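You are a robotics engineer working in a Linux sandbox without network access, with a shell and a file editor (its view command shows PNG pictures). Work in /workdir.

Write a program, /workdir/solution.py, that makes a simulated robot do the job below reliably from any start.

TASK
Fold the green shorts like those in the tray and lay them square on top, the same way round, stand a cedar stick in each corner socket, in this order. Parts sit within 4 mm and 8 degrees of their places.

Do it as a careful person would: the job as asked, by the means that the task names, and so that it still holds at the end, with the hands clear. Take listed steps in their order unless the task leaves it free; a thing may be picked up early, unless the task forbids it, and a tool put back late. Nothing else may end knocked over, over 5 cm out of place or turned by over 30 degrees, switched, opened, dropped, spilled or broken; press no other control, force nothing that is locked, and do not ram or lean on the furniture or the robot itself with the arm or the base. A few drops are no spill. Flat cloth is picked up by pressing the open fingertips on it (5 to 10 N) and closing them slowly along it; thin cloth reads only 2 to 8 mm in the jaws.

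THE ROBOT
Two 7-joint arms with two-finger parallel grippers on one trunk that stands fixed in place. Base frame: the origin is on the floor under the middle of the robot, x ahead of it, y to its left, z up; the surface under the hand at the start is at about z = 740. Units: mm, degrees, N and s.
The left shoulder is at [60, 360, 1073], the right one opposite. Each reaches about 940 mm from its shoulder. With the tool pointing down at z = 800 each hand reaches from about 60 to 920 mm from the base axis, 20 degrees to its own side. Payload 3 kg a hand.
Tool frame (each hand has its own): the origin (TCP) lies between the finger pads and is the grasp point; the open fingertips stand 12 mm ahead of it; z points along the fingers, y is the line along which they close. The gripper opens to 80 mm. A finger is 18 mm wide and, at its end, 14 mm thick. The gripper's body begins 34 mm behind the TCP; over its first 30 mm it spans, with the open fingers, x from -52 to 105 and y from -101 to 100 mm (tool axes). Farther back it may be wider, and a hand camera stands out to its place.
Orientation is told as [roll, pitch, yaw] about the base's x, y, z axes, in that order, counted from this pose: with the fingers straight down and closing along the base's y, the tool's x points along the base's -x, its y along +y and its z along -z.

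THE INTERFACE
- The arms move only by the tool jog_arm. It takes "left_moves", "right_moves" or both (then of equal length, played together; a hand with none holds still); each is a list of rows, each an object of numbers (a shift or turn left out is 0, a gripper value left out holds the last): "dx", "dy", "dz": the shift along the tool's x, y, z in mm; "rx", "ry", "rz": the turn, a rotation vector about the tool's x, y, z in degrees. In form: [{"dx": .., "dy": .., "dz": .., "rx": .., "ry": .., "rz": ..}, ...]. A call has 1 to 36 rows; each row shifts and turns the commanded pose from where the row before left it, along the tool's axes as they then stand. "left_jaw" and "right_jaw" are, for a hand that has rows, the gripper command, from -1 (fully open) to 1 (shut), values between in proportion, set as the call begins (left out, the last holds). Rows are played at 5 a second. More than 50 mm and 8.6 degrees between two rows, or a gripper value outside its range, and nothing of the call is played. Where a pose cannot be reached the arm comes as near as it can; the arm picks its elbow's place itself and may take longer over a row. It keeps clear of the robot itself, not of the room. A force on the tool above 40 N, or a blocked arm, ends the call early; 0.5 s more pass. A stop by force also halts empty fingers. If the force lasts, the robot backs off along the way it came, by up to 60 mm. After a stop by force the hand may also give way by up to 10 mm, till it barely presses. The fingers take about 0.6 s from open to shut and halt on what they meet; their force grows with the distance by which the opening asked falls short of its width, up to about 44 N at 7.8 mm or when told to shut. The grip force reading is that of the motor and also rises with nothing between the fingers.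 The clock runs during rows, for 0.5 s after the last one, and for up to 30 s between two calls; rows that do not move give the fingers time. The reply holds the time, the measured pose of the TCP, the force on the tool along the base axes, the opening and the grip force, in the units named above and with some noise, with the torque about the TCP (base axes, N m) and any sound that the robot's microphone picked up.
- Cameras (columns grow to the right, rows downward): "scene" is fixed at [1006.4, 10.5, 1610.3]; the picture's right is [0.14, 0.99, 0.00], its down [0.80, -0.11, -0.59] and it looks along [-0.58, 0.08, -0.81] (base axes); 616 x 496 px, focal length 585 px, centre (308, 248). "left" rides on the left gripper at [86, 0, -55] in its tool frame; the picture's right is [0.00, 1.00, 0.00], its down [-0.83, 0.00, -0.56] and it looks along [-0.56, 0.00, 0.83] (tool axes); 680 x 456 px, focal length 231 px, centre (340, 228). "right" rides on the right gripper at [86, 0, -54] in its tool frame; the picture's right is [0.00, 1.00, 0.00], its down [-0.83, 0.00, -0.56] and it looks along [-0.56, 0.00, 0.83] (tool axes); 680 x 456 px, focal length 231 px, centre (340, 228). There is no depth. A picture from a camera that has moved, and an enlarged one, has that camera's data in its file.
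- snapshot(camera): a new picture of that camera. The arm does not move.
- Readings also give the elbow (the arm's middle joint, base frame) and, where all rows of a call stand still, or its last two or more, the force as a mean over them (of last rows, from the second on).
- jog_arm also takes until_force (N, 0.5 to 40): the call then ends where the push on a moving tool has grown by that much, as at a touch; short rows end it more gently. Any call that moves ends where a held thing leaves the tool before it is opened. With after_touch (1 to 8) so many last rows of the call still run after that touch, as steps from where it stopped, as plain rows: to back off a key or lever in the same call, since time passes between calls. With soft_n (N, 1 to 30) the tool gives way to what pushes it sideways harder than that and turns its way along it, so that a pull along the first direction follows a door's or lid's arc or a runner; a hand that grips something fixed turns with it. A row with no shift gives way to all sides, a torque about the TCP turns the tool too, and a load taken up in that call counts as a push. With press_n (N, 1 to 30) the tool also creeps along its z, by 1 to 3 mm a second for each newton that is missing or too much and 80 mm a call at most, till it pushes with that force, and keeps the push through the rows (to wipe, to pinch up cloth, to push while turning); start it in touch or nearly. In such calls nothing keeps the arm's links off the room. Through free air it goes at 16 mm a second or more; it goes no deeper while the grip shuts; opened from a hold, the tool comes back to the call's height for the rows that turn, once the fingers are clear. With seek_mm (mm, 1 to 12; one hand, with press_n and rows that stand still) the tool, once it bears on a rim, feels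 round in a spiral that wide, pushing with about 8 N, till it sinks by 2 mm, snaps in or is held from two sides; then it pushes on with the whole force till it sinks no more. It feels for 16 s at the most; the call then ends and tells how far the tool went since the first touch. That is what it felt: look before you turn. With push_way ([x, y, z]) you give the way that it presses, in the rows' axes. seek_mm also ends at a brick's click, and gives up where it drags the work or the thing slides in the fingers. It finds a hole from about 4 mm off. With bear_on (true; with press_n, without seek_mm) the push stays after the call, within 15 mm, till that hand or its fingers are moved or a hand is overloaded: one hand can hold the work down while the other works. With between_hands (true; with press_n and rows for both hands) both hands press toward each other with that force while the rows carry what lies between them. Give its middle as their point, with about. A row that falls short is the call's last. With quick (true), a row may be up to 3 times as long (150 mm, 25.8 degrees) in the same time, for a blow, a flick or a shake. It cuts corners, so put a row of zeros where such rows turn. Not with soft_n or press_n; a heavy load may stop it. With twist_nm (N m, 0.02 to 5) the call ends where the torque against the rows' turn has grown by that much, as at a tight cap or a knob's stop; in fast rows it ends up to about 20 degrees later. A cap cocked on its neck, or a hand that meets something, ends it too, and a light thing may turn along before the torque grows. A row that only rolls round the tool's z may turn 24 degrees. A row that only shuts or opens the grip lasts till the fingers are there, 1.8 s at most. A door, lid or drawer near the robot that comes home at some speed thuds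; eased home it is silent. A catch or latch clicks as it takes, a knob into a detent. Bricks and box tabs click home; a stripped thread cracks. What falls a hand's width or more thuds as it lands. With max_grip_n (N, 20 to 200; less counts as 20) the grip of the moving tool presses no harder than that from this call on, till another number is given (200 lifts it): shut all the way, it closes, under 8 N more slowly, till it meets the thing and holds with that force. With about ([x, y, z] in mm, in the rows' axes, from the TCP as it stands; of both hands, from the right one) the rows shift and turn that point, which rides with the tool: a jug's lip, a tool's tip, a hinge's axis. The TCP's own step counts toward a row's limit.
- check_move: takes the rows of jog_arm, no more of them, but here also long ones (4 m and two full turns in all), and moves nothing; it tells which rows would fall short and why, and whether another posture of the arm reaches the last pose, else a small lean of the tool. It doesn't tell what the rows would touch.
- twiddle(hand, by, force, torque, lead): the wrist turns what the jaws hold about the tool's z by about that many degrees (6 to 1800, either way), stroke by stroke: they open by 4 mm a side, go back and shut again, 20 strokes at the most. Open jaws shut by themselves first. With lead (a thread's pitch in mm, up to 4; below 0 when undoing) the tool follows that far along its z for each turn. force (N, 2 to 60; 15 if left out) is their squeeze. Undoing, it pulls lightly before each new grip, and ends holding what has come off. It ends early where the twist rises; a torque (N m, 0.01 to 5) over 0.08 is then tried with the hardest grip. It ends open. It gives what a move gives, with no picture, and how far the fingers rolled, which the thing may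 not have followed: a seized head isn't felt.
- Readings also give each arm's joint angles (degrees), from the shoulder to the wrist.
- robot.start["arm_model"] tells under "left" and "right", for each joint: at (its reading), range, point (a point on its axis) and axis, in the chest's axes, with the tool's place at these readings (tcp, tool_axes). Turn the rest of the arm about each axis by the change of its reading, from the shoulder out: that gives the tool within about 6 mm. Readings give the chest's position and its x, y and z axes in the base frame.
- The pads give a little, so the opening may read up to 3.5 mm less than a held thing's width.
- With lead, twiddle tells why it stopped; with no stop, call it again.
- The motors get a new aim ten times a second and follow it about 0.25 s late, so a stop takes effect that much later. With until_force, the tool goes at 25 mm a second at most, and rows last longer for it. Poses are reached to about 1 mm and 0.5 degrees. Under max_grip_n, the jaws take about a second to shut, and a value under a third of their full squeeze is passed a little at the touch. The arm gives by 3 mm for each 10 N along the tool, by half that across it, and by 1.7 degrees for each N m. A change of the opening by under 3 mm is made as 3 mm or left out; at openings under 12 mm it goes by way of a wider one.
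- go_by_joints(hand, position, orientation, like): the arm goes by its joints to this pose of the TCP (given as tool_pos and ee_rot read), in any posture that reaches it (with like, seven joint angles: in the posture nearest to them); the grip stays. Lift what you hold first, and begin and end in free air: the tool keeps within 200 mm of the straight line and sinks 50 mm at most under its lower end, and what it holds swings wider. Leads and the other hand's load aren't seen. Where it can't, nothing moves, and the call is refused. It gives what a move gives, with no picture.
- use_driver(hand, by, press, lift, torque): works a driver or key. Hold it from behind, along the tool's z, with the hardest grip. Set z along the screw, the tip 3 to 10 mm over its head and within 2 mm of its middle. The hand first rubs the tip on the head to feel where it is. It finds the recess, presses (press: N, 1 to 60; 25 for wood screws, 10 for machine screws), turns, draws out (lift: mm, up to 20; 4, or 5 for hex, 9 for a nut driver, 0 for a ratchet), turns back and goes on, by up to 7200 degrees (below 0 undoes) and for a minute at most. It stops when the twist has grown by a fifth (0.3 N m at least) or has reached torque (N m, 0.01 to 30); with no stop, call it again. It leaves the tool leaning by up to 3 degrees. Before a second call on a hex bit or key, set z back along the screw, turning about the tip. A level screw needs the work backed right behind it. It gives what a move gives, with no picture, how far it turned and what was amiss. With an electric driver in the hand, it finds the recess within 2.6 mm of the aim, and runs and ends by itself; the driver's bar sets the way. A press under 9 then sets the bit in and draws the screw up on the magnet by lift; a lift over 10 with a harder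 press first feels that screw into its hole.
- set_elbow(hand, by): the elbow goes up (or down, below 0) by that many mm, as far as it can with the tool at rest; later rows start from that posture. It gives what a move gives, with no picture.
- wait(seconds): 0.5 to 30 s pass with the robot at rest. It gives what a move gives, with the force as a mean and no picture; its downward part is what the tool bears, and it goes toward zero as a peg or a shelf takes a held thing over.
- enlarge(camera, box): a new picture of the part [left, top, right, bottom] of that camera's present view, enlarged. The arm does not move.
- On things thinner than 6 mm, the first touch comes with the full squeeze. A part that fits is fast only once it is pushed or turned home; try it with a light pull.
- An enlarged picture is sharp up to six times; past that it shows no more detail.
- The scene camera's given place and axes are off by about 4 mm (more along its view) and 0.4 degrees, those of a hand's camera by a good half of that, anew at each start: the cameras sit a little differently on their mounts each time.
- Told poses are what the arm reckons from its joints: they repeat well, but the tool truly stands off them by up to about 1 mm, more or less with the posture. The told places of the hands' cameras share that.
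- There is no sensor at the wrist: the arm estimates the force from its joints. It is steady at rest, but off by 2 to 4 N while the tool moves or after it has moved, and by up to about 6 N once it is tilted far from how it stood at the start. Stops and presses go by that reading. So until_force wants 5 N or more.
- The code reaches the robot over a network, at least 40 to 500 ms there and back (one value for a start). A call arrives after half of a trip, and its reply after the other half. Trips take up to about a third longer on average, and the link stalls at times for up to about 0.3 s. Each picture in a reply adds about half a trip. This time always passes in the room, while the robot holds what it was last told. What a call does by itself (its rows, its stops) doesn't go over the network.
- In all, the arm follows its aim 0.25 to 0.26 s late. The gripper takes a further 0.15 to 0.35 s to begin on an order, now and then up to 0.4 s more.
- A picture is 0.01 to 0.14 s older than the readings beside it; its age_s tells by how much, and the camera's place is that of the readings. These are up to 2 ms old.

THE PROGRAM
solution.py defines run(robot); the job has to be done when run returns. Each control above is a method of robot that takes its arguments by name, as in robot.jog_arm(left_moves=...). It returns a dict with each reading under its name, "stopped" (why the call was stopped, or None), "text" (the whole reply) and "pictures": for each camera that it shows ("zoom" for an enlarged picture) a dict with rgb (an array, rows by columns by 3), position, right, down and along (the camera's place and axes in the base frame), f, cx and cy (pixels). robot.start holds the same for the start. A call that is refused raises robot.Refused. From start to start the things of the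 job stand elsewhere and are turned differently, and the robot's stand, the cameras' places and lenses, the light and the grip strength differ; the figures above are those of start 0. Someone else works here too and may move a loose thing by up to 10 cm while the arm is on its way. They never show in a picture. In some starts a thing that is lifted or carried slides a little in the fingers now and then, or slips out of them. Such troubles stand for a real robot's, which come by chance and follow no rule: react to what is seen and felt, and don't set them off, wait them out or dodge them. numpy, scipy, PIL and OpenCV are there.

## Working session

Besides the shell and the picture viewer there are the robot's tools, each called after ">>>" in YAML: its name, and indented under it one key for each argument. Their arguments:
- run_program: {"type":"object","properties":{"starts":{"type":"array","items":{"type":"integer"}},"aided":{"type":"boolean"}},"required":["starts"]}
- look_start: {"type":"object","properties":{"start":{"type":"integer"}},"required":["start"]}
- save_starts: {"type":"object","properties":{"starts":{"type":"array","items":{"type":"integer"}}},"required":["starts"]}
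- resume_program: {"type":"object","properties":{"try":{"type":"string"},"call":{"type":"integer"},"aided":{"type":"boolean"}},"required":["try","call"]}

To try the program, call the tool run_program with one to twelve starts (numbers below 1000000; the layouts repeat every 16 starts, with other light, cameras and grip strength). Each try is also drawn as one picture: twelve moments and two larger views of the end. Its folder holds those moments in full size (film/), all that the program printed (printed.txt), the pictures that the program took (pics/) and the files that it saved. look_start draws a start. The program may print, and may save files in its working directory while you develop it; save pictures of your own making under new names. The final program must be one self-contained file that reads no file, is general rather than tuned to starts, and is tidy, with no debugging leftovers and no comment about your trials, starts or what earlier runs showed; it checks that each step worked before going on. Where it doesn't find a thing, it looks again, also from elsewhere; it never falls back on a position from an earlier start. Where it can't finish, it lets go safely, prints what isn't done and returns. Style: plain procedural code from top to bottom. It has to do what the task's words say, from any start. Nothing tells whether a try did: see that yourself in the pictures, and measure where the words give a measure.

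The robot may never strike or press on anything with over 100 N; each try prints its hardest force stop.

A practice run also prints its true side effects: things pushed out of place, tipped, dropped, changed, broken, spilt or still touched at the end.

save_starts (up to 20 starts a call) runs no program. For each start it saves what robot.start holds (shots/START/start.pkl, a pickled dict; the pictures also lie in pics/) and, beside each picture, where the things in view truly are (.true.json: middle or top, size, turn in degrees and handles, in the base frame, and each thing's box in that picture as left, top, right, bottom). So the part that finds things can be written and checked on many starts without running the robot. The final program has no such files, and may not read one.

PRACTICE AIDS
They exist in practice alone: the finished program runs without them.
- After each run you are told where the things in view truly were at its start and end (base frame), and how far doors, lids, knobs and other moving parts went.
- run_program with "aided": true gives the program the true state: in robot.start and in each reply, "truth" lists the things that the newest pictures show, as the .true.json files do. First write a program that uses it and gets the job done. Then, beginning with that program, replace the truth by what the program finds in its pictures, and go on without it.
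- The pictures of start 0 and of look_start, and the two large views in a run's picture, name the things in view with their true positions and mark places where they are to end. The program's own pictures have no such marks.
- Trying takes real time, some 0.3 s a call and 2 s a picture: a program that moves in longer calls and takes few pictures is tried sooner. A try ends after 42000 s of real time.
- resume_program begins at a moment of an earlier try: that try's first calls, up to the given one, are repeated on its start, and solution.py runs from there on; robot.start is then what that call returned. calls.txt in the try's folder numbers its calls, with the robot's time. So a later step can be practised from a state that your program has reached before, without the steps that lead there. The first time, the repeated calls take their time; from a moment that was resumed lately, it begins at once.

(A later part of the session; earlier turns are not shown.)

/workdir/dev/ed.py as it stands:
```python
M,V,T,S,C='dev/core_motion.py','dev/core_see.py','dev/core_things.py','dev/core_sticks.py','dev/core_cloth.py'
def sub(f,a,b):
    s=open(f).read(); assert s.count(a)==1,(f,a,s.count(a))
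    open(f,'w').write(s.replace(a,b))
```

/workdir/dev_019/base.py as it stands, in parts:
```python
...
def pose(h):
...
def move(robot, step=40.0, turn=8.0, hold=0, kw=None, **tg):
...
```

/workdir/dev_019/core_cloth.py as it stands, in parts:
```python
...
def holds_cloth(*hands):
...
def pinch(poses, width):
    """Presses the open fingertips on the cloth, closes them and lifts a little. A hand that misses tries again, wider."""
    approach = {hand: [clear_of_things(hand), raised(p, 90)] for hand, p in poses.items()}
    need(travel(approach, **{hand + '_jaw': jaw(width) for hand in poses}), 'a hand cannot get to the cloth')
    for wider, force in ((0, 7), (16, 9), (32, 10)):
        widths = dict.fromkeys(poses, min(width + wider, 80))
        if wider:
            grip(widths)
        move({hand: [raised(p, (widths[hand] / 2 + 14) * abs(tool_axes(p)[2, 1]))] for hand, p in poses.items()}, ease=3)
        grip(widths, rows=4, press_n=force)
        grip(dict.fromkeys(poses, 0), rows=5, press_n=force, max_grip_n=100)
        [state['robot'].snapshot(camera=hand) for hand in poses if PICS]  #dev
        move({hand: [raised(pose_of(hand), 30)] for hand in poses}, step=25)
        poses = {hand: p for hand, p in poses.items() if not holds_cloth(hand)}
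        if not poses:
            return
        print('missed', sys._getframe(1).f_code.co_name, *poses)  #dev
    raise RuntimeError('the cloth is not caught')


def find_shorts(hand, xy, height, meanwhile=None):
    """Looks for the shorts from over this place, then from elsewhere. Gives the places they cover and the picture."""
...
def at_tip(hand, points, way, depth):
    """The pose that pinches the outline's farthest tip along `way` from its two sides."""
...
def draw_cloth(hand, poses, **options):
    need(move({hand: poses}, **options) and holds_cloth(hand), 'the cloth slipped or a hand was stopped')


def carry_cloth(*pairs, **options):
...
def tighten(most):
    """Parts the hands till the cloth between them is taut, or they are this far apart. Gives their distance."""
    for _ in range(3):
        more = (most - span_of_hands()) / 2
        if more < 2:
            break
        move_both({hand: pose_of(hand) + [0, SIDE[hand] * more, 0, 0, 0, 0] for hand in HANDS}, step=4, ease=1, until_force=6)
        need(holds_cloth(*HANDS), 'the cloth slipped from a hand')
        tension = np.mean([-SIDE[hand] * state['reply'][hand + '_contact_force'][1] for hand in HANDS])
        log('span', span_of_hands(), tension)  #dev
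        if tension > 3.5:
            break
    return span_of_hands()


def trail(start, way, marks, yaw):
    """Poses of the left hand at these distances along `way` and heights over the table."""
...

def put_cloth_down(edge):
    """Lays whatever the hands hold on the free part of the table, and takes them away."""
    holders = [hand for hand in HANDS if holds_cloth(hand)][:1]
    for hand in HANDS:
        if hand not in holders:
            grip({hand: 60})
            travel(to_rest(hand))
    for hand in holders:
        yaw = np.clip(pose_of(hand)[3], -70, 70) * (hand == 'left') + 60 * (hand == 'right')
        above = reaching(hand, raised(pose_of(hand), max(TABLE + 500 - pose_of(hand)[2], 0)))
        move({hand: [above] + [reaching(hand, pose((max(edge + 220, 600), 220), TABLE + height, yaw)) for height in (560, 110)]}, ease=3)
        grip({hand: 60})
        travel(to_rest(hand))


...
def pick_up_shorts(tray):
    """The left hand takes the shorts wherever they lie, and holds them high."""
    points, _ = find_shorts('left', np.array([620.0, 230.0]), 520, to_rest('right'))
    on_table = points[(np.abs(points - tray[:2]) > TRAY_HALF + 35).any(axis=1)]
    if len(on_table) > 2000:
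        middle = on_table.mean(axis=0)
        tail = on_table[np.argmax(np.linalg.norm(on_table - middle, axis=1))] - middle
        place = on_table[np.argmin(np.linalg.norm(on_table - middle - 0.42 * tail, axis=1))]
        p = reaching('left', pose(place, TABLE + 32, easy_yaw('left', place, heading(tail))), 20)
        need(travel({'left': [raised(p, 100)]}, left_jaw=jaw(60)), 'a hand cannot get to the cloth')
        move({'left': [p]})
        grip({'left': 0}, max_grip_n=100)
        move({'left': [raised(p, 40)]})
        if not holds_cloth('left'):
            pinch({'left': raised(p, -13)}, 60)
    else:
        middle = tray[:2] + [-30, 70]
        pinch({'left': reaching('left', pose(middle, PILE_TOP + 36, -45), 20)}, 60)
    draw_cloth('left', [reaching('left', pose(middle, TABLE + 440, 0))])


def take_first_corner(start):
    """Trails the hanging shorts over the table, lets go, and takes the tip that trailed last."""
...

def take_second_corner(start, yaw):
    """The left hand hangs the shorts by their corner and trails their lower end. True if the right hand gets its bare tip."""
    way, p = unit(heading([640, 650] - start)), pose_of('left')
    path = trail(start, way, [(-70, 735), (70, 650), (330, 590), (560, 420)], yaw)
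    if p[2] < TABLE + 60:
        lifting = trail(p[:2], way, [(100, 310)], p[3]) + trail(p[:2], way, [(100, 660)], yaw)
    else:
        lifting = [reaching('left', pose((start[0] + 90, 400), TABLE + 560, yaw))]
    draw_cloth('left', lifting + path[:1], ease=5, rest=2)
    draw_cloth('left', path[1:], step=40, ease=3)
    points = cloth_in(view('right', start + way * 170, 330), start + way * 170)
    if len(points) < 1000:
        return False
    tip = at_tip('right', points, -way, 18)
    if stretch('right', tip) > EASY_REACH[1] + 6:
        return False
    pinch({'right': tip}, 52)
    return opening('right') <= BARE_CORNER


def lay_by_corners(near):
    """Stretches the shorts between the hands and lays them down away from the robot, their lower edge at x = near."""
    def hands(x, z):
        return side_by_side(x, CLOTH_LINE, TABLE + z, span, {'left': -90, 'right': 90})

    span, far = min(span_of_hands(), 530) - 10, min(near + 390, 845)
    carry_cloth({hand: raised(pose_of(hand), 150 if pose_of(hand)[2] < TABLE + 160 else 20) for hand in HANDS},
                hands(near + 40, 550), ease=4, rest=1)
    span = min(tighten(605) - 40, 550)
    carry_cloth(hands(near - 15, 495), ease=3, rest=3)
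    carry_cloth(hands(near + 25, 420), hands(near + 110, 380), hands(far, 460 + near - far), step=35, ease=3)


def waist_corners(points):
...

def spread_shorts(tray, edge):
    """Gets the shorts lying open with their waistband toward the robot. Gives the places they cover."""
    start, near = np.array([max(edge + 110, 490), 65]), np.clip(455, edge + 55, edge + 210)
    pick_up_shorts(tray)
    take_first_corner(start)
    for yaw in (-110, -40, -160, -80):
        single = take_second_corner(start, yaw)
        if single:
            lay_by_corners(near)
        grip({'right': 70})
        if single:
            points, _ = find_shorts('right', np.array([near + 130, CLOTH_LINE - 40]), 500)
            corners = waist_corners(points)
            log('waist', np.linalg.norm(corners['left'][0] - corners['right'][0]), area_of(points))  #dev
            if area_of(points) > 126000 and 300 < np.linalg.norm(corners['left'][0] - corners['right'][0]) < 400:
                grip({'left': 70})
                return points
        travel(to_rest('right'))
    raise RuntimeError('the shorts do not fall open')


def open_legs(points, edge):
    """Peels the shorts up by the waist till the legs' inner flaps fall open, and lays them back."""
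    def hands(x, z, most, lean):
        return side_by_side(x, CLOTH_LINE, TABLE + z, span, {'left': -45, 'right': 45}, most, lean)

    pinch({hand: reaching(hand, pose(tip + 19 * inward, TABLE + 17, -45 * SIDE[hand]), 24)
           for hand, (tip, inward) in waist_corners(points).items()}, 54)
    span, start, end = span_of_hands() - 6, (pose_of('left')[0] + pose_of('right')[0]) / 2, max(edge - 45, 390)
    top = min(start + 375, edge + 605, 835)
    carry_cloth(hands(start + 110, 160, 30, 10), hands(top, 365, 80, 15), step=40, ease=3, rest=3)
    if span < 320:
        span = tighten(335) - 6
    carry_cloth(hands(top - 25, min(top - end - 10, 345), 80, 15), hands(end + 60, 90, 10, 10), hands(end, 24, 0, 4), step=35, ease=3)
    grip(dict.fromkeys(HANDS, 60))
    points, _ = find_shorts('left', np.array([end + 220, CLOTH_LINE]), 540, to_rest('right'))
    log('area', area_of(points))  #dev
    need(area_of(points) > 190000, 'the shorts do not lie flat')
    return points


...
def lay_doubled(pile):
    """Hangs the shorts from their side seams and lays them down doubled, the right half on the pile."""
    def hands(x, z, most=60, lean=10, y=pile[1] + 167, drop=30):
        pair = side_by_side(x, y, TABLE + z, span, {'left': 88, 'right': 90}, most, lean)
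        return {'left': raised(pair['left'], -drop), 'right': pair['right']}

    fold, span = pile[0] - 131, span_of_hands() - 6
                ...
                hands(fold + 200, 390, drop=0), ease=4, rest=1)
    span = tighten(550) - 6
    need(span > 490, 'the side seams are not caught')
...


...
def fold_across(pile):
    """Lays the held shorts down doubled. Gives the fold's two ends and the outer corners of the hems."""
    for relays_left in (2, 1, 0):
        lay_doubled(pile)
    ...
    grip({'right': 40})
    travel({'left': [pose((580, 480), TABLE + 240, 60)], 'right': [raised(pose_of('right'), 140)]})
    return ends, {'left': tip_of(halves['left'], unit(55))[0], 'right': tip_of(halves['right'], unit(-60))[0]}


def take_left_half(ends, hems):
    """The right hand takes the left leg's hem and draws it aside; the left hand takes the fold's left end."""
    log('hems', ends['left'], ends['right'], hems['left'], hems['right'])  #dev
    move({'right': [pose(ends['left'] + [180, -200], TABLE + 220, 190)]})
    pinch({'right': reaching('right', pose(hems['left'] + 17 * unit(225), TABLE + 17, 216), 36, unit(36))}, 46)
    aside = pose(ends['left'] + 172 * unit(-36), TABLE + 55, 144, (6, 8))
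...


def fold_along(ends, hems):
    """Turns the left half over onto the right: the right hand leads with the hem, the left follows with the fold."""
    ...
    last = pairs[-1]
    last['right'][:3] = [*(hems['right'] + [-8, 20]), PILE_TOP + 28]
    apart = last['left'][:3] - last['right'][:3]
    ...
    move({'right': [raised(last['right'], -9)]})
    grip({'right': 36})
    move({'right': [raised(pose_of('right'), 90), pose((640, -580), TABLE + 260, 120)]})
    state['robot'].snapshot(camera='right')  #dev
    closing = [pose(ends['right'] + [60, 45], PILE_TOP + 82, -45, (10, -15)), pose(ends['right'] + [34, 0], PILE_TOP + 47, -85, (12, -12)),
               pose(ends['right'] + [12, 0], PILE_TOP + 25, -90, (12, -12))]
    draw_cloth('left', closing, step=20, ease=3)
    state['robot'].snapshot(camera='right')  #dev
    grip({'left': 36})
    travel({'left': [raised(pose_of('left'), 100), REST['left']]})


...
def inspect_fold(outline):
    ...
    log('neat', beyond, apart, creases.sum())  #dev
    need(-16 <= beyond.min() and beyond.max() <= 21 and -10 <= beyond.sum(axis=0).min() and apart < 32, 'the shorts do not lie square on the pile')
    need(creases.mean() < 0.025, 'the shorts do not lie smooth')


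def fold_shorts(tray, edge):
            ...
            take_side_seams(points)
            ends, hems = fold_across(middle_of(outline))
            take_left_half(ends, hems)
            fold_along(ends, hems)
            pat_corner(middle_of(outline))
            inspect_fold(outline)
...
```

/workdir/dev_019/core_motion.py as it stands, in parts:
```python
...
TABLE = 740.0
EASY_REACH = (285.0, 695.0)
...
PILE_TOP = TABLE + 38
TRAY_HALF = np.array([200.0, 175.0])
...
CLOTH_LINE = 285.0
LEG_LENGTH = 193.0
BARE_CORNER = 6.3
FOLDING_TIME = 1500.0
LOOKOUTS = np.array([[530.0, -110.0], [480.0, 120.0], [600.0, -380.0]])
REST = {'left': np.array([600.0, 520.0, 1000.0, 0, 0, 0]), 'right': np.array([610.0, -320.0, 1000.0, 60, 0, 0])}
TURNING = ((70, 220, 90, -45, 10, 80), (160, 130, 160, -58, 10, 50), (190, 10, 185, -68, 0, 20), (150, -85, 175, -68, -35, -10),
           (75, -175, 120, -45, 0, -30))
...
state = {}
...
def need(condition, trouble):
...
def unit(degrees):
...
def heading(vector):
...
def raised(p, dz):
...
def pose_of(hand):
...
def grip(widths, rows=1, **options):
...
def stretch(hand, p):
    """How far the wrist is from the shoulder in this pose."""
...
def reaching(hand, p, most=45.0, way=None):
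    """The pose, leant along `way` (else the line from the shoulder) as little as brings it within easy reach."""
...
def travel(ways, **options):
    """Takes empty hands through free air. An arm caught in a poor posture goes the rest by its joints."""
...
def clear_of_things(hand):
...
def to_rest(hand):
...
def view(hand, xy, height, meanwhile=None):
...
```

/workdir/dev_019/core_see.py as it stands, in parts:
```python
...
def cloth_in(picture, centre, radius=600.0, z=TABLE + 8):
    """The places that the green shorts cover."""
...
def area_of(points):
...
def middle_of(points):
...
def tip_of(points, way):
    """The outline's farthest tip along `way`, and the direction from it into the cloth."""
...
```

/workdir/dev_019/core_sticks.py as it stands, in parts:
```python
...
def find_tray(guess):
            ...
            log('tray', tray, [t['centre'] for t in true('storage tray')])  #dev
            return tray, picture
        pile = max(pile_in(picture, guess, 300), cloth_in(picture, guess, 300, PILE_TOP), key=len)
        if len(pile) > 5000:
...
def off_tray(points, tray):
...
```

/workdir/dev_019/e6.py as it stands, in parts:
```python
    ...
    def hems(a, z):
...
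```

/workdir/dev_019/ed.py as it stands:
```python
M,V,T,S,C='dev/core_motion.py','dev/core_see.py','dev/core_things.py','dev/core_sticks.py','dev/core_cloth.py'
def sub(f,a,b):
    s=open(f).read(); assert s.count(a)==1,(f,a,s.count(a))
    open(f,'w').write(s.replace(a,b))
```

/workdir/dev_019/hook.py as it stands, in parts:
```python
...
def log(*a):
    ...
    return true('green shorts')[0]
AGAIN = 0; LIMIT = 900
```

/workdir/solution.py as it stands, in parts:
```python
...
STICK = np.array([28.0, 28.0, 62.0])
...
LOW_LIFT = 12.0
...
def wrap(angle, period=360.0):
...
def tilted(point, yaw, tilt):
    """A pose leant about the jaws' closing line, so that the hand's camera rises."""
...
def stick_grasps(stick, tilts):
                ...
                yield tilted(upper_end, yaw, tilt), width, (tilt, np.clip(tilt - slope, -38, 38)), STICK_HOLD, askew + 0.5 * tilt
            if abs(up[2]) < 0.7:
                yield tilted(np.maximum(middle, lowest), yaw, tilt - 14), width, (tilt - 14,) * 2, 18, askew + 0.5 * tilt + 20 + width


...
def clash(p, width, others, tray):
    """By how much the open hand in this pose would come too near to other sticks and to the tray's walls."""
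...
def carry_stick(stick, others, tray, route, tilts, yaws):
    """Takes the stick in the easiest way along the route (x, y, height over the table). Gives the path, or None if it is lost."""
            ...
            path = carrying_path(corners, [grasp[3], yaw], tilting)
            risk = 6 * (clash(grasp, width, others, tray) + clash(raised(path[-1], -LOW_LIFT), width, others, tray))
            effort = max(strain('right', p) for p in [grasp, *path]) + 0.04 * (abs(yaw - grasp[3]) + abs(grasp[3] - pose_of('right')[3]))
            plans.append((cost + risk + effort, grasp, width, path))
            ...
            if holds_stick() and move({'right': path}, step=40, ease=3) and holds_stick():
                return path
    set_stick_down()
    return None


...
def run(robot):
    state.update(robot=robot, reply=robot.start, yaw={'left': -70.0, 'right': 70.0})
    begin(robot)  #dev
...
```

View /workdir/tmp/a.png

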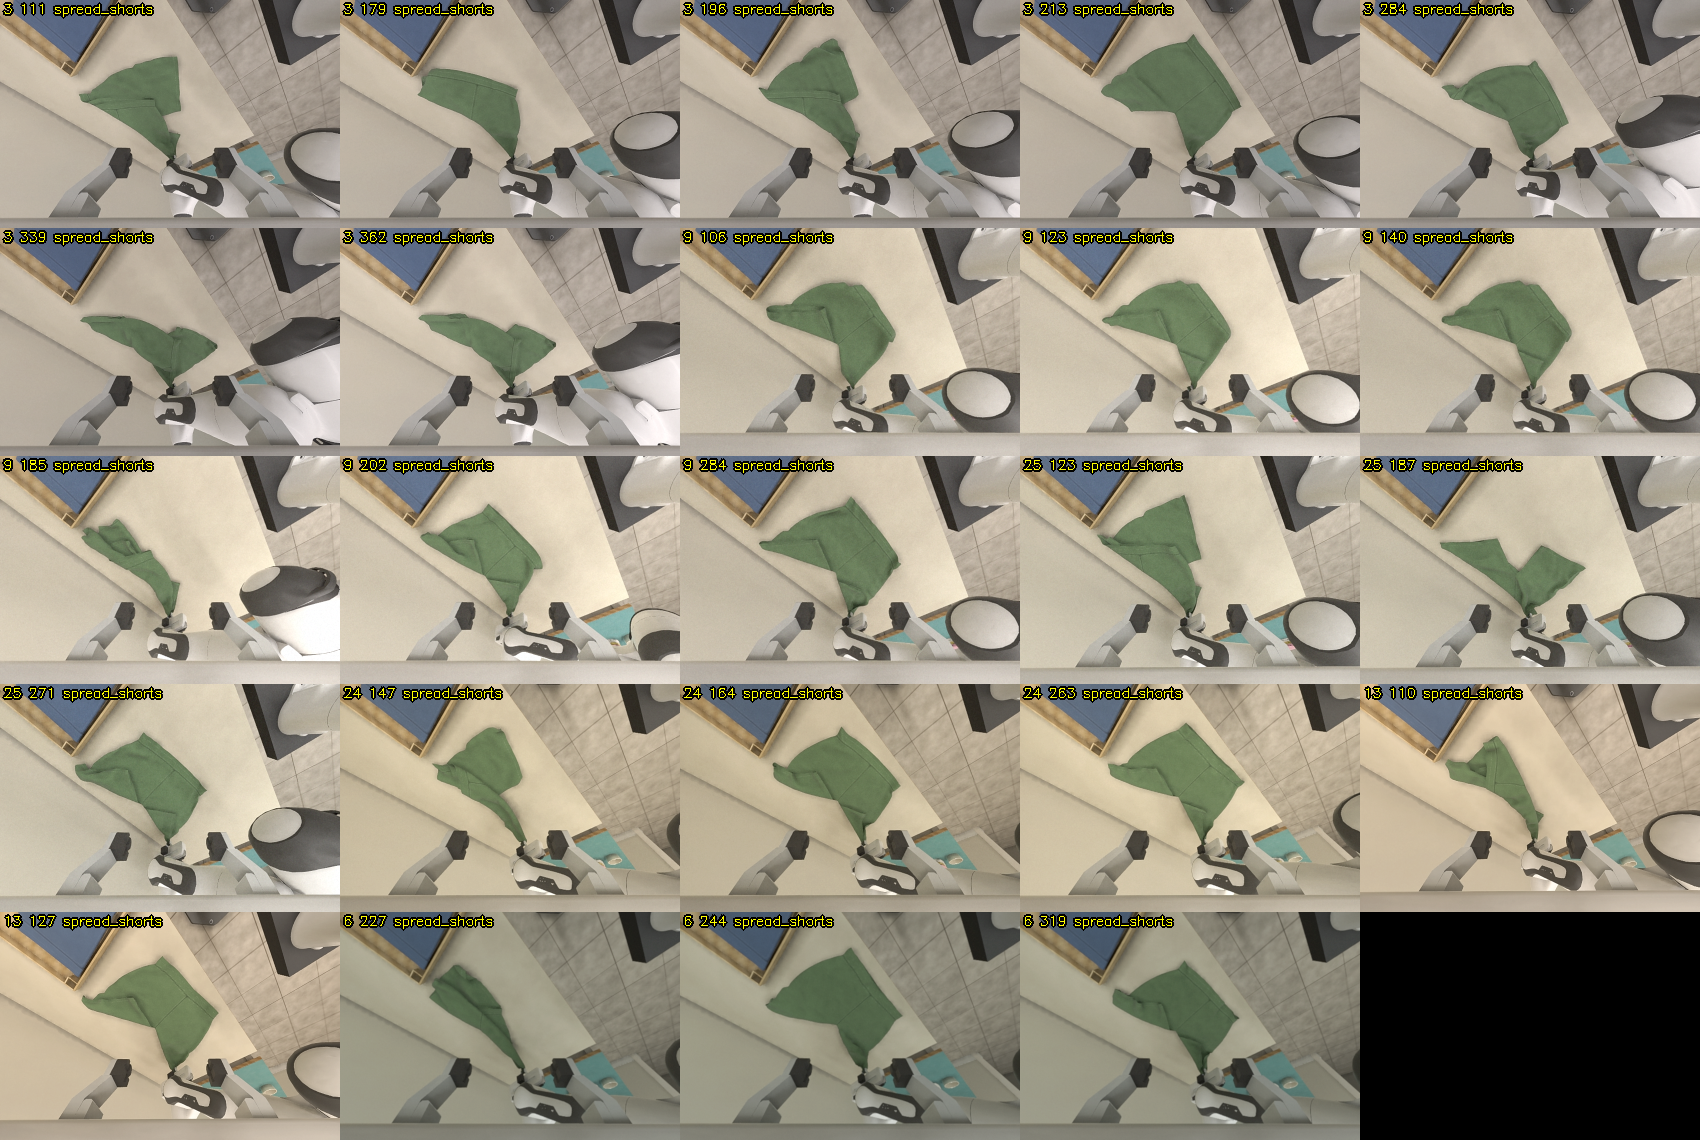

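```bash
cd /workdir && cat > tmp/e20.py <<'EOF'
exec(open('dev/ed.py').read())
# pinch guard
sub(C,"""    approach = {hand: [clear_of_things(hand), raised(p, 90)] for hand, p in poses.items()}
""","""    need(all(p[2] > PILE_TOP or off_tray(p, state['tray']) > FINGER_ROOM for p in poses.values()), 'the cloth lies too near the tray')
    approach = {hand: [clear_of_things(hand), raised(p, 90)] for hand, p in poses.items()}
""")
sub(M,"BARE_CORNER = 6.3\n","BARE_CORNER = 6.3\nFINGER_ROOM = 60.0\n")
sub(S,"""            return tray, picture
        pile = max(""","""            state['tray'] = tray
            return tray, picture
        pile = max(""")
sub(C,"""    need(move({hand: poses}, **options) and holds_cloth(hand), 'the cloth slipped or a hand was stopped')
""","""    need(move({hand: poses}, **options) and holds_cloth(hand), 'the cloth slipped or a hand was stopped')
    need(np.linalg.norm(pose_of(hand)[:3] - poses[-1][:3]) < 40, 'a hand fell short')
""")
sub(C,"step=4, ease=1, until_force=6)","step=2.5, ease=1, until_force=5.5)")
sub(C,"span = tighten(550) - 6","span = tighten(536) - 6")
sub(C,'''def put_cloth_down(edge):''','''def let_go(hand):
    """Opens the fingers in two steps and rises between them, so that they push no cloth aside."""
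    grip({hand: 20})
    move({hand: [raised(pose_of(hand), 12)]})
    grip({hand: 40})


def put_cloth_down(edge):''')
sub(C,"""    points, _ = find_shorts('left', np.array([620.0, 230.0]), 520, to_rest('right'))
    on_table = points[(np.abs(points - tray[:2]) > TRAY_HALF + 35).any(axis=1)]
""","""    points, picture = find_shorts('left', np.array([620.0, 230.0]), 520, to_rest('right'))
    on_table = points[off_tray(points, tray) > FINGER_ROOM]
""")
sub(C,"""        middle = tray[:2] + [-30, 70]
""","""        travel({'right': [OUT_OF_WAY]})
        on_pile = cloth_in(picture, tray, 400, PILE_TOP + 12)
        need(len(on_pile) > 1000, 'the shorts are not to be seen')
        middle = np.clip(on_pile.mean(axis=0) + [-15, 45], tray[:2] - [100, 20], tray[:2] + [40, 110])
""")
sub(M,"TURNING = (","OUT_OF_WAY = np.array([640.0, -580.0, 1000.0, 120, 0, 0])\nTURNING = (")
a=open(C).read()
i,j=a.index('def take_second_corner'),a.index('def lay_by_corners')
a=a[:i]+'''def take_second_corner(start, yaw):
    """The left hand hangs the shorts by their corner and trails their lower end; the right hand takes its tip."""
    way, p = unit(heading([640, 650] - start)), pose_of('left')
    path = trail(start, way, [(-70, 735), (45, 650), (255, 585), (455, 412)], yaw)
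    if p[2] < TABLE + 60:
        lifting = trail(p[:2], way, [(100, 310)], p[3]) + trail(p[:2], way, [(100, 660)], yaw)
    else:
        lifting = [reaching('left', pose((start[0] + 90, 400), TABLE + 560, yaw))]
    draw_cloth('left', lifting + path[:1], ease=5, rest=2)
    draw_cloth('left', path[1:], step=40, ease=3)
    points = cloth_in(view('right', start + way * 130, 330), start + way * 130)
    need(len(points) > 1000, 'the shorts are not to be seen')
    tip = at_tip('right', points, -way, 18)
    need(stretch('right', tip) < EASY_REACH[1] + 6, 'the second corner is out of reach')
    pinch({'right': tip}, 52)


'''+a[j:]
i,j=a.index('def spread_shorts'),a.index('def open_legs')
a=a[:i]+'''def take_stray_leg(points):
    """Laid by a hem and the waist, the shorts point their free leg at the robot. The hand on that side takes its tip."""
    tip = tip_of(points, unit(180))[0]
    if area_of(points) > 112000 and pose_of('left')[0] - tip[0] > 285 and abs(tip[1] - CLOTH_LINE) > 110:
        hand = 'left' if tip[1] > CLOTH_LINE else 'right'
        if hand == 'left':
            grip({'left': 60})
            travel(to_rest('right'))
        pinch({hand: at_tip(hand, points, unit(180), 20)}, 56)


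def spread_shorts(tray, edge):
    """Gets the shorts lying open with their waistband toward the robot. Gives the places they cover."""
    start, near = np.array([max(edge + 110, 490), 65]), np.clip(455, edge + 55, edge + 210)
    pick_up_shorts(tray)
    take_first_corner(start)
    for yaw in (-110, -40, -160, -80):
        if not holds_cloth('right'):
            travel(to_rest('right'))
            take_second_corner(start, yaw)
        lay_by_corners(near)
        grip({'right': 70})
        points, _ = find_shorts('right', np.array([near + 130, CLOTH_LINE - 40]), 500)
        corners = waist_corners(points)
        log('waist', np.linalg.norm(corners['left'][0] - corners['right'][0]), area_of(points))  #dev
        if area_of(points) > 126000 and 300 < np.linalg.norm(corners['left'][0] - corners['right'][0]) < 400:
            grip({'left': 70})
            return points
        take_stray_leg(points)
    raise RuntimeError('the shorts do not fall open')


'''+a[j:]
open(C,'w').write(a)
sub(C,"area_of(points) > 190000","area_of(points) > 178000")
sub(C,"y=pile[1] + 167","y=pile[1] + 169")
sub(C,"Gives the fold's two ends and the outer corners of the hems.","Gives the fold's two ends and the outer corner of the left hem.")
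sub(C,"""    travel({'left': [pose((580, 480), TABLE + 240, 60)], 'right': [raised(pose_of('right'), 140)]})
    return ends, {'left': tip_of(halves['left'], unit(55))[0], 'right': tip_of(halves['right'], unit(-60))[0]}
""","""    travel({'left': [pose((580, 480), TABLE + 240, 60)],
            'right': [raised(pose_of('right'), 60), pose(ends['right'] + [110, 0], TABLE + 200, 90)]})
    return ends, tip_of(halves['left'], unit(55))[0]
""")
sub(C,"def take_left_half(ends, hems):","def take_left_half(ends, hem):")
sub(C,"hems['left'], hems['right'])  #dev","hem)  #dev")
sub(C,"pose(hems['left'] + 17","pose(hem + 17")
sub(C,"def fold_along(ends, hems):","def fold_along(ends):")
sub(C,"[*(hems['right'] + [-8, 20]), PILE_TOP + 28]","[*(ends['right'] + [188, -30]), PILE_TOP + 28]")
sub(C,"""    grip({'right': 36})
    move({'right': [raised(pose_of('right'), 90), pose((640, -580), TABLE + 260, 120)]})""","""    let_go('right')
    move({'right': [raised(pose_of('right'), 80), OUT_OF_WAY]})""")
sub(C,"ends['right'] + [34, 0]","ends['right'] + [38, 0]")
sub(C,"ends['right'] + [12, 0]","ends['right'] + [17, 0]")
sub(C,"""    grip({'left': 36})
    travel({'left': [raised(pose_of('left'), 100)""","""    let_go('left')
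    travel({'left': [raised(pose_of('left'), 90)""")
sub(C,"""            ends, hems = fold_across(middle_of(outline))
            take_left_half(ends, hems)
            fold_along(ends, hems)
""","""            ends, hem = fold_across(middle_of(outline))
            take_left_half(ends, hem)
            fold_along(ends)
""")
sub(C,"""    need(-16 <= beyond.min() and beyond.max() <= 21 and -10 <= beyond.sum(axis=0).min() and apart < 32, 'the shorts do not lie square on the pile')
""","""    need(-16 <= beyond.min() and beyond.max() <= 21 and apart < 32, 'the shorts do not lie square on the pile')
    need((np.abs(beyond.sum(axis=0) - 13) <= 23).all(), 'the shorts are not folded to the size of the others')
""")
EOF
python tmp/e20.py && grep -n "hems" dev/core_cloth.py; python tmp/hem.py 019 | cut -c1-220; grep -n "plan\|# stick" runs/019_start14/log.txt | tail -12 | cut -c1-250
```

```text
274:    """Whether the fold is straight, and waistband and hems lie where they should, on both sides of the fold's middle."""
277:    corners, hems = ([end_of(half, 0, *strip) for half in (left, right)] for strip in ((140, 155), (225, 255)))
278:    log('doubled', sag, band, corners, hems)  #dev
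279:    return sag < 27 and 234 < band < 278 and min(corners) > band - 26 and 160 < min(hems) and max(hems) < 226
305:    log('hems', ends['left'], ends['right'], hem)  #dev
019 1 126  S [-130, -98] tipS [-113, -116] [-136, 433] hem [57, -147] -146 470 H [[50, -141], [46, 472]] N [136, 172]
      -> [-138, -162] [140, 158] blue [132, 150] H [[45, -149, 4], [57, -148, 16]] N [138, 156] top 817.0
019 10 201 S [-130, -98] tipS [-117, -107] [-143, 434] hem [59, -153] -154 474 H [[65, -155], [57, 471]] N [115, 167]
      -> [-152, -170] [124, 156] blue [132, 151] H [[12, -171, -1], [65, -157, 7]] N [117, 158] top 817.0
019 12 318 S [-131, -97] tipS [-114, -124] [-139, 426] hem [41, -174] -174 468 H [[37, -159], [57, 462]] N [124, 173]
019 13 154 S [-130, -93] tipS [-111, -117] [-135, 435] hem [52, -160] -160 480 H [[55, -152], [52, 478]] N [142, 174]
      -> [-132, -166] [144, 158] blue [130, 148] H [[16, -170, -3], [53, -159, 12]] N [143, 154] top 814.0
019 14 127 S [-129, -98] tipS [-120, -110] [-141, 439] hem [53, -151] -154 472 H [[58, -136], [63, 458]] N [127, 179]
      -> [-136, -148] [136, 168] blue [133, 150] H [[58, -147, 12], [54, -144, 18]] N [128, 170] top 822.0
019 24 196 S [-132, -98] tipS [-115, -113] [-134, 428] hem [54, -158] -158 472 H [[55, -147], [47, 473]] N [125, 168]
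      -> [-142, -170] [134, 154] blue [132, 149] H [[51, -161, 5], [20, -164, 15]] N [125, 156] top 815.0
019 24 291 S [-132, -97] tipS [-118, -110] [-132, 430] hem [50, -155] -156 472 H [[42, -149], [56, 476]] N [135, 165]
      -> [-140, -164] [138, 156] blue [132, 149] H [[36, -153, 8], [20, -160, 25]] N [136, 159] top 818.0
019 25 298 S [-131, -97] tipS [-109, -129] [-142, 435] hem [37, -160] -162 474 H [[42, -142], [32, 479]] N [122, 170]
      -> [-138, -176] [126, 152] blue [132, 149] H [[35, -149, 6], [12, -173, 12]] N [121, 155] top 818.0
019 27 126 S [-130, -95] tipS [-107, -119] [-129, 437] hem [60, -144] -146 474 H [[53, -145], [56, 472]] N [130, 172]
      -> [-138, -164] [136, 160] blue [134, 150] H [[45, -151, 2], [47, -153, 34]] N [132, 156] top 819.0
019 5 227  S [-130, -98] tipS [-105, -127] [-142, 438] hem [51, -155] -154 484 H [[49, -142], [41, 479]] N [127, 165]
      -> [-140, -160] [140, 164] blue [133, 150] H [[36, -153, 7], [32, -129, 22]] N [128, 161] top 814.0
019 6 345  S [-130, -98] tipS [-111, -119] [-141, 437] hem [49, -160] -160 474 H [[50, -144], [34, 468]] N [124, 169]
      -> [-160, -174] [128, 158] blue [133, 151] H [[-19, -171, 7], [48, -146, 9]] N [124, 158] top 818.0
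019 9 310  S [-132, -92] tipS [-109, -117] [-143, 431] hem [51, -159] -158 482 H [[53, -156], [36, 488]] N [121, 170]
      -> [-134, -164] [130, 162] blue [131, 149] H [[24, -166, 5], [52, -162, 9]] N [119, 162] top 816.0
311:# stick [748.3, -441.8, 754.1] 155.6 0.0 [([749.0, -442.0, 754.0], 59.0)]
312:# plan 108.9 28.0 [748.3, -441.8, 758.0, 149.3, 10.3, -6.1] [735.0, -522.5, 770.0, 90.0, -0.0, -12.0]
322:# stick [748.5, -441.4, 754.1] -30.8 0.0 [([749.0, -442.0, 754.0], 59.0)]
323:# plan 112.2 28.0 [748.5, -441.4, 758.0, 149.2, 10.3, -6.1] [735.0, -522.5, 770.0, 90.0, -0.0, -12.0]
333:# stick [748.3, -441.4, 754.1] 149.1 0.0 [([749.0, -442.0, 754.0], 59.0)]
334:# plan 89.9 28.0 [748.3, -441.4, 758.0, 149.1, 10.3, -6.2] [735.0, -522.5, 770.0, 90.0, -0.0, -12.0]
344:# stick [748.0, -441.5, 754.1] 155.4 0.0 [([749.0, -442.0, 754.0], 59.0)]
345:# plan 90.9 28.0 [748.0, -441.5, 758.0, 149.1, 10.3, -6.2] [735.0, -522.5, 770.0, 90.0, -0.0, -12.0]
355:# stick [748.4, -441.4, 754.1] 149.1 0.0 [([749.0, -442.0, 754.0], 59.0)]
356:# plan 87.6 28.0 [748.4, -441.4, 758.0, 149.1, 10.3, -6.2] [735.0, -522.5, 770.0, 90.0, -0.0, -12.0]
366:# stick [748.3, -441.6, 754.1] -30.9 0.0 [([749.0, -442.0, 754.0], 59.0)]
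367:# plan 84.6 28.0 [748.3, -441.6, 758.0, 149.1, 10.3, -6.2] [735.0, -522.5, 770.0, 90.0, -0.0, -12.0]
```

```bash
cd /workdir && cat > tmp/e21.py <<'EOF'
exec(open('dev/ed.py').read())
sub(S,"""            if abs(up[2]) < 0.7:
                yield tilted(np.maximum(middle, lowest), yaw, tilt - 14), width, (tilt - 14,) * 2, 18, askew + 0.5 * tilt + 20 + width
""","""            for shift in (0, -18, 18):
                if abs(up[2]) < 0.7 and (width < STICK[2] or not shift):
                    grasp = tilted(np.maximum(middle + shift * up, lowest), yaw, tilt - 14)
                    yield grasp, width, (tilt - 14,) * 2, 18, askew + 0.5 * (tilt + abs(shift)) + 20 + width
""")
sub(S,"""            risk = 6 * (clash(grasp, width, others, tray) + clash(raised(path[-1], -LOW_LIFT), width, others, tray))
""","""            risk = 8 * (clash(grasp, width, others, tray) + clash(raised(path[-1], -LOW_LIFT), width, others, tray))
            risk += 100 * sum(np.linalg.norm(grasp[:3] - p[:3]) < 10 and abs(wrap(grasp[3] - p[3], 180)) < 20 for p in state['failed grasps'])
""")
sub(S,"""                return path
    set_stick_down()
""","""                return path
    state['failed grasps'].append(grasp)
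    set_stick_down()
""")
sub(C,"state.update(robot=robot, reply=robot.start, yaw={'left': -70.0, 'right': 70.0})","state.update({'robot': robot, 'reply': robot.start, 'yaw': {'left': -70.0, 'right': 70.0}, 'failed grasps': []})")
EOF
python tmp/e21.py; python dev/build.py 9; grep -n "# tray" runs/019_start14/log.txt | tail -1
cat > tmp/g14.py <<'EOF'
exec(open('/workdir/solution.py').read())
state.update({'failed grasps':[],'yaw':{'right':70.},'reply':{'right_ee_rot':[0,0,0],'right_tool_pos':[600,-400,900]}})
log=lambda *a:print([np.round(x).tolist() if not isinstance(x,str) else x for x in a[1:4]])
travel=lambda *a,**k:False
set_stick_down=lambda:0
tray=np.array([650,-235,0.])
for pos,yaw in (((748.3,-441.5),59),((748.3,-441.5),-31),((748,-425),0),((700,-442),90),((600,-436),20)):
  print(pos,yaw); state['failed grasps']=[]
  for i in range(4):
    carry_stick((np.array([*pos,754.]),Rotation.from_euler('yz',[90,yaw],degrees=True).as_matrix()),[],tray,[(735,-522,100),(735,-522,12)],(14,26,38),(-90,90))
EOF
python tmp/g14.py; python tmp/f10.py 9 12 2>&1 | cut -c1-300
```

```text
387:# tray [683.4, -298.7, 0.4] [[684.0, -299.0, 758.0]]
(748.3, -441.5) 59
[48.0, 28.0, [738.0, -459.0, 758.0, -121.0, 20.0, 33.0]]
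[59.0, 28.0, [748.0, -442.0, 758.0, 59.0, 0.0, 0.0]]
[148.0, 28.0, [738.0, -459.0, 758.0, -121.0, 20.0, 33.0]]
[158.0, 28.0, [758.0, -426.0, 758.0, 59.0, -6.0, -10.0]]
(748.3, -441.5) -31
[68.0, 28.0, [764.0, -451.0, 758.0, -31.0, 0.0, -0.0]]
[116.0, 28.0, [748.0, -442.0, 758.0, -31.0, 0.0, -0.0]]
[139.0, 62.0, [748.0, -442.0, 758.0, 59.0, 0.0, 0.0]]
[168.0, 28.0, [764.0, -451.0, 758.0, -31.0, 0.0, -0.0]]
(748, -425) 0
[91.0, 28.0, [748.0, -425.0, 758.0, 0.0, 0.0, 0.0]]
[96.0, 62.0, [748.0, -425.0, 758.0, -90.0, 0.0, -0.0]]
[100.0, 28.0, [730.0, -425.0, 758.0, 0.0, 0.0, 0.0]]
[100.0, 28.0, [766.0, -425.0, 758.0, 0.0, 0.0, 0.0]]
(700, -442) 90
[23.0, 28.0, [700.0, -462.0, 758.0, -90.0, -0.0, 38.0]]
[59.0, 28.0, [700.0, -442.0, 758.0, 90.0, 0.0, 0.0]]
[68.0, 28.0, [700.0, -424.0, 758.0, 90.0, 0.0, 0.0]]
[121.0, 62.0, [700.0, -442.0, 758.0, 0.0, 0.0, 0.0]]
(600, -436) 20
[119.0, 62.0, [600.0, -436.0, 758.0, -70.0, 0.0, -0.0]]
[140.0, 28.0, [583.0, -442.0, 758.0, 20.0, 0.0, 0.0]]
[153.0, 28.0, [617.0, -430.0, 758.0, 20.0, 0.0, 0.0]]
[180.0, 28.0, [600.0, -436.0, 758.0, 20.0, 0.0, 0.0]]
start 9
 .survey .find_tray .run .park_stic .run .park_stic .run .park_stic .run .park_stic .run .find_tray .slide_tra .find_tray .pick_up_s .take_firs .spread_sh .take_seco .lay_by_co .spread_sh .open_legs .find_tray .take_side .lay_doubl .fold_acro .lay_doubl .fold_acro .take_left .fold_alon .pat_corne .r
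 .slide_tra   BYJOINTS left [422. -82. 878.] [106.  36. -57. 120.  43.  47.  23.]
 .find_tray .run531.8
start 12
 .survey .find_tray .run .park_stic .run .park_stic .run .park_stic .run .park_stic .run .find_tray .slide_tra .find_tray .pick_up_s .take_firs .spread_sh .take_seco .lay_by_co .spread_sh .open_legs .find_tray .take_side .lay_doubl .fold_acro .lay_doubl .fold_acro .take_left .fold_alon .pat_corne .r
 .slide_tra .find_tray .run503.0
```

```bash
cd /workdir && python tmp/f10.py 9 12 2>&1 | grep -c "SHORT\|CLOSE"; sed -i 's/LIMIT = 900/LIMIT = 1000/' dev/hook.py && python dev/build.py 9
```

```text
0
```

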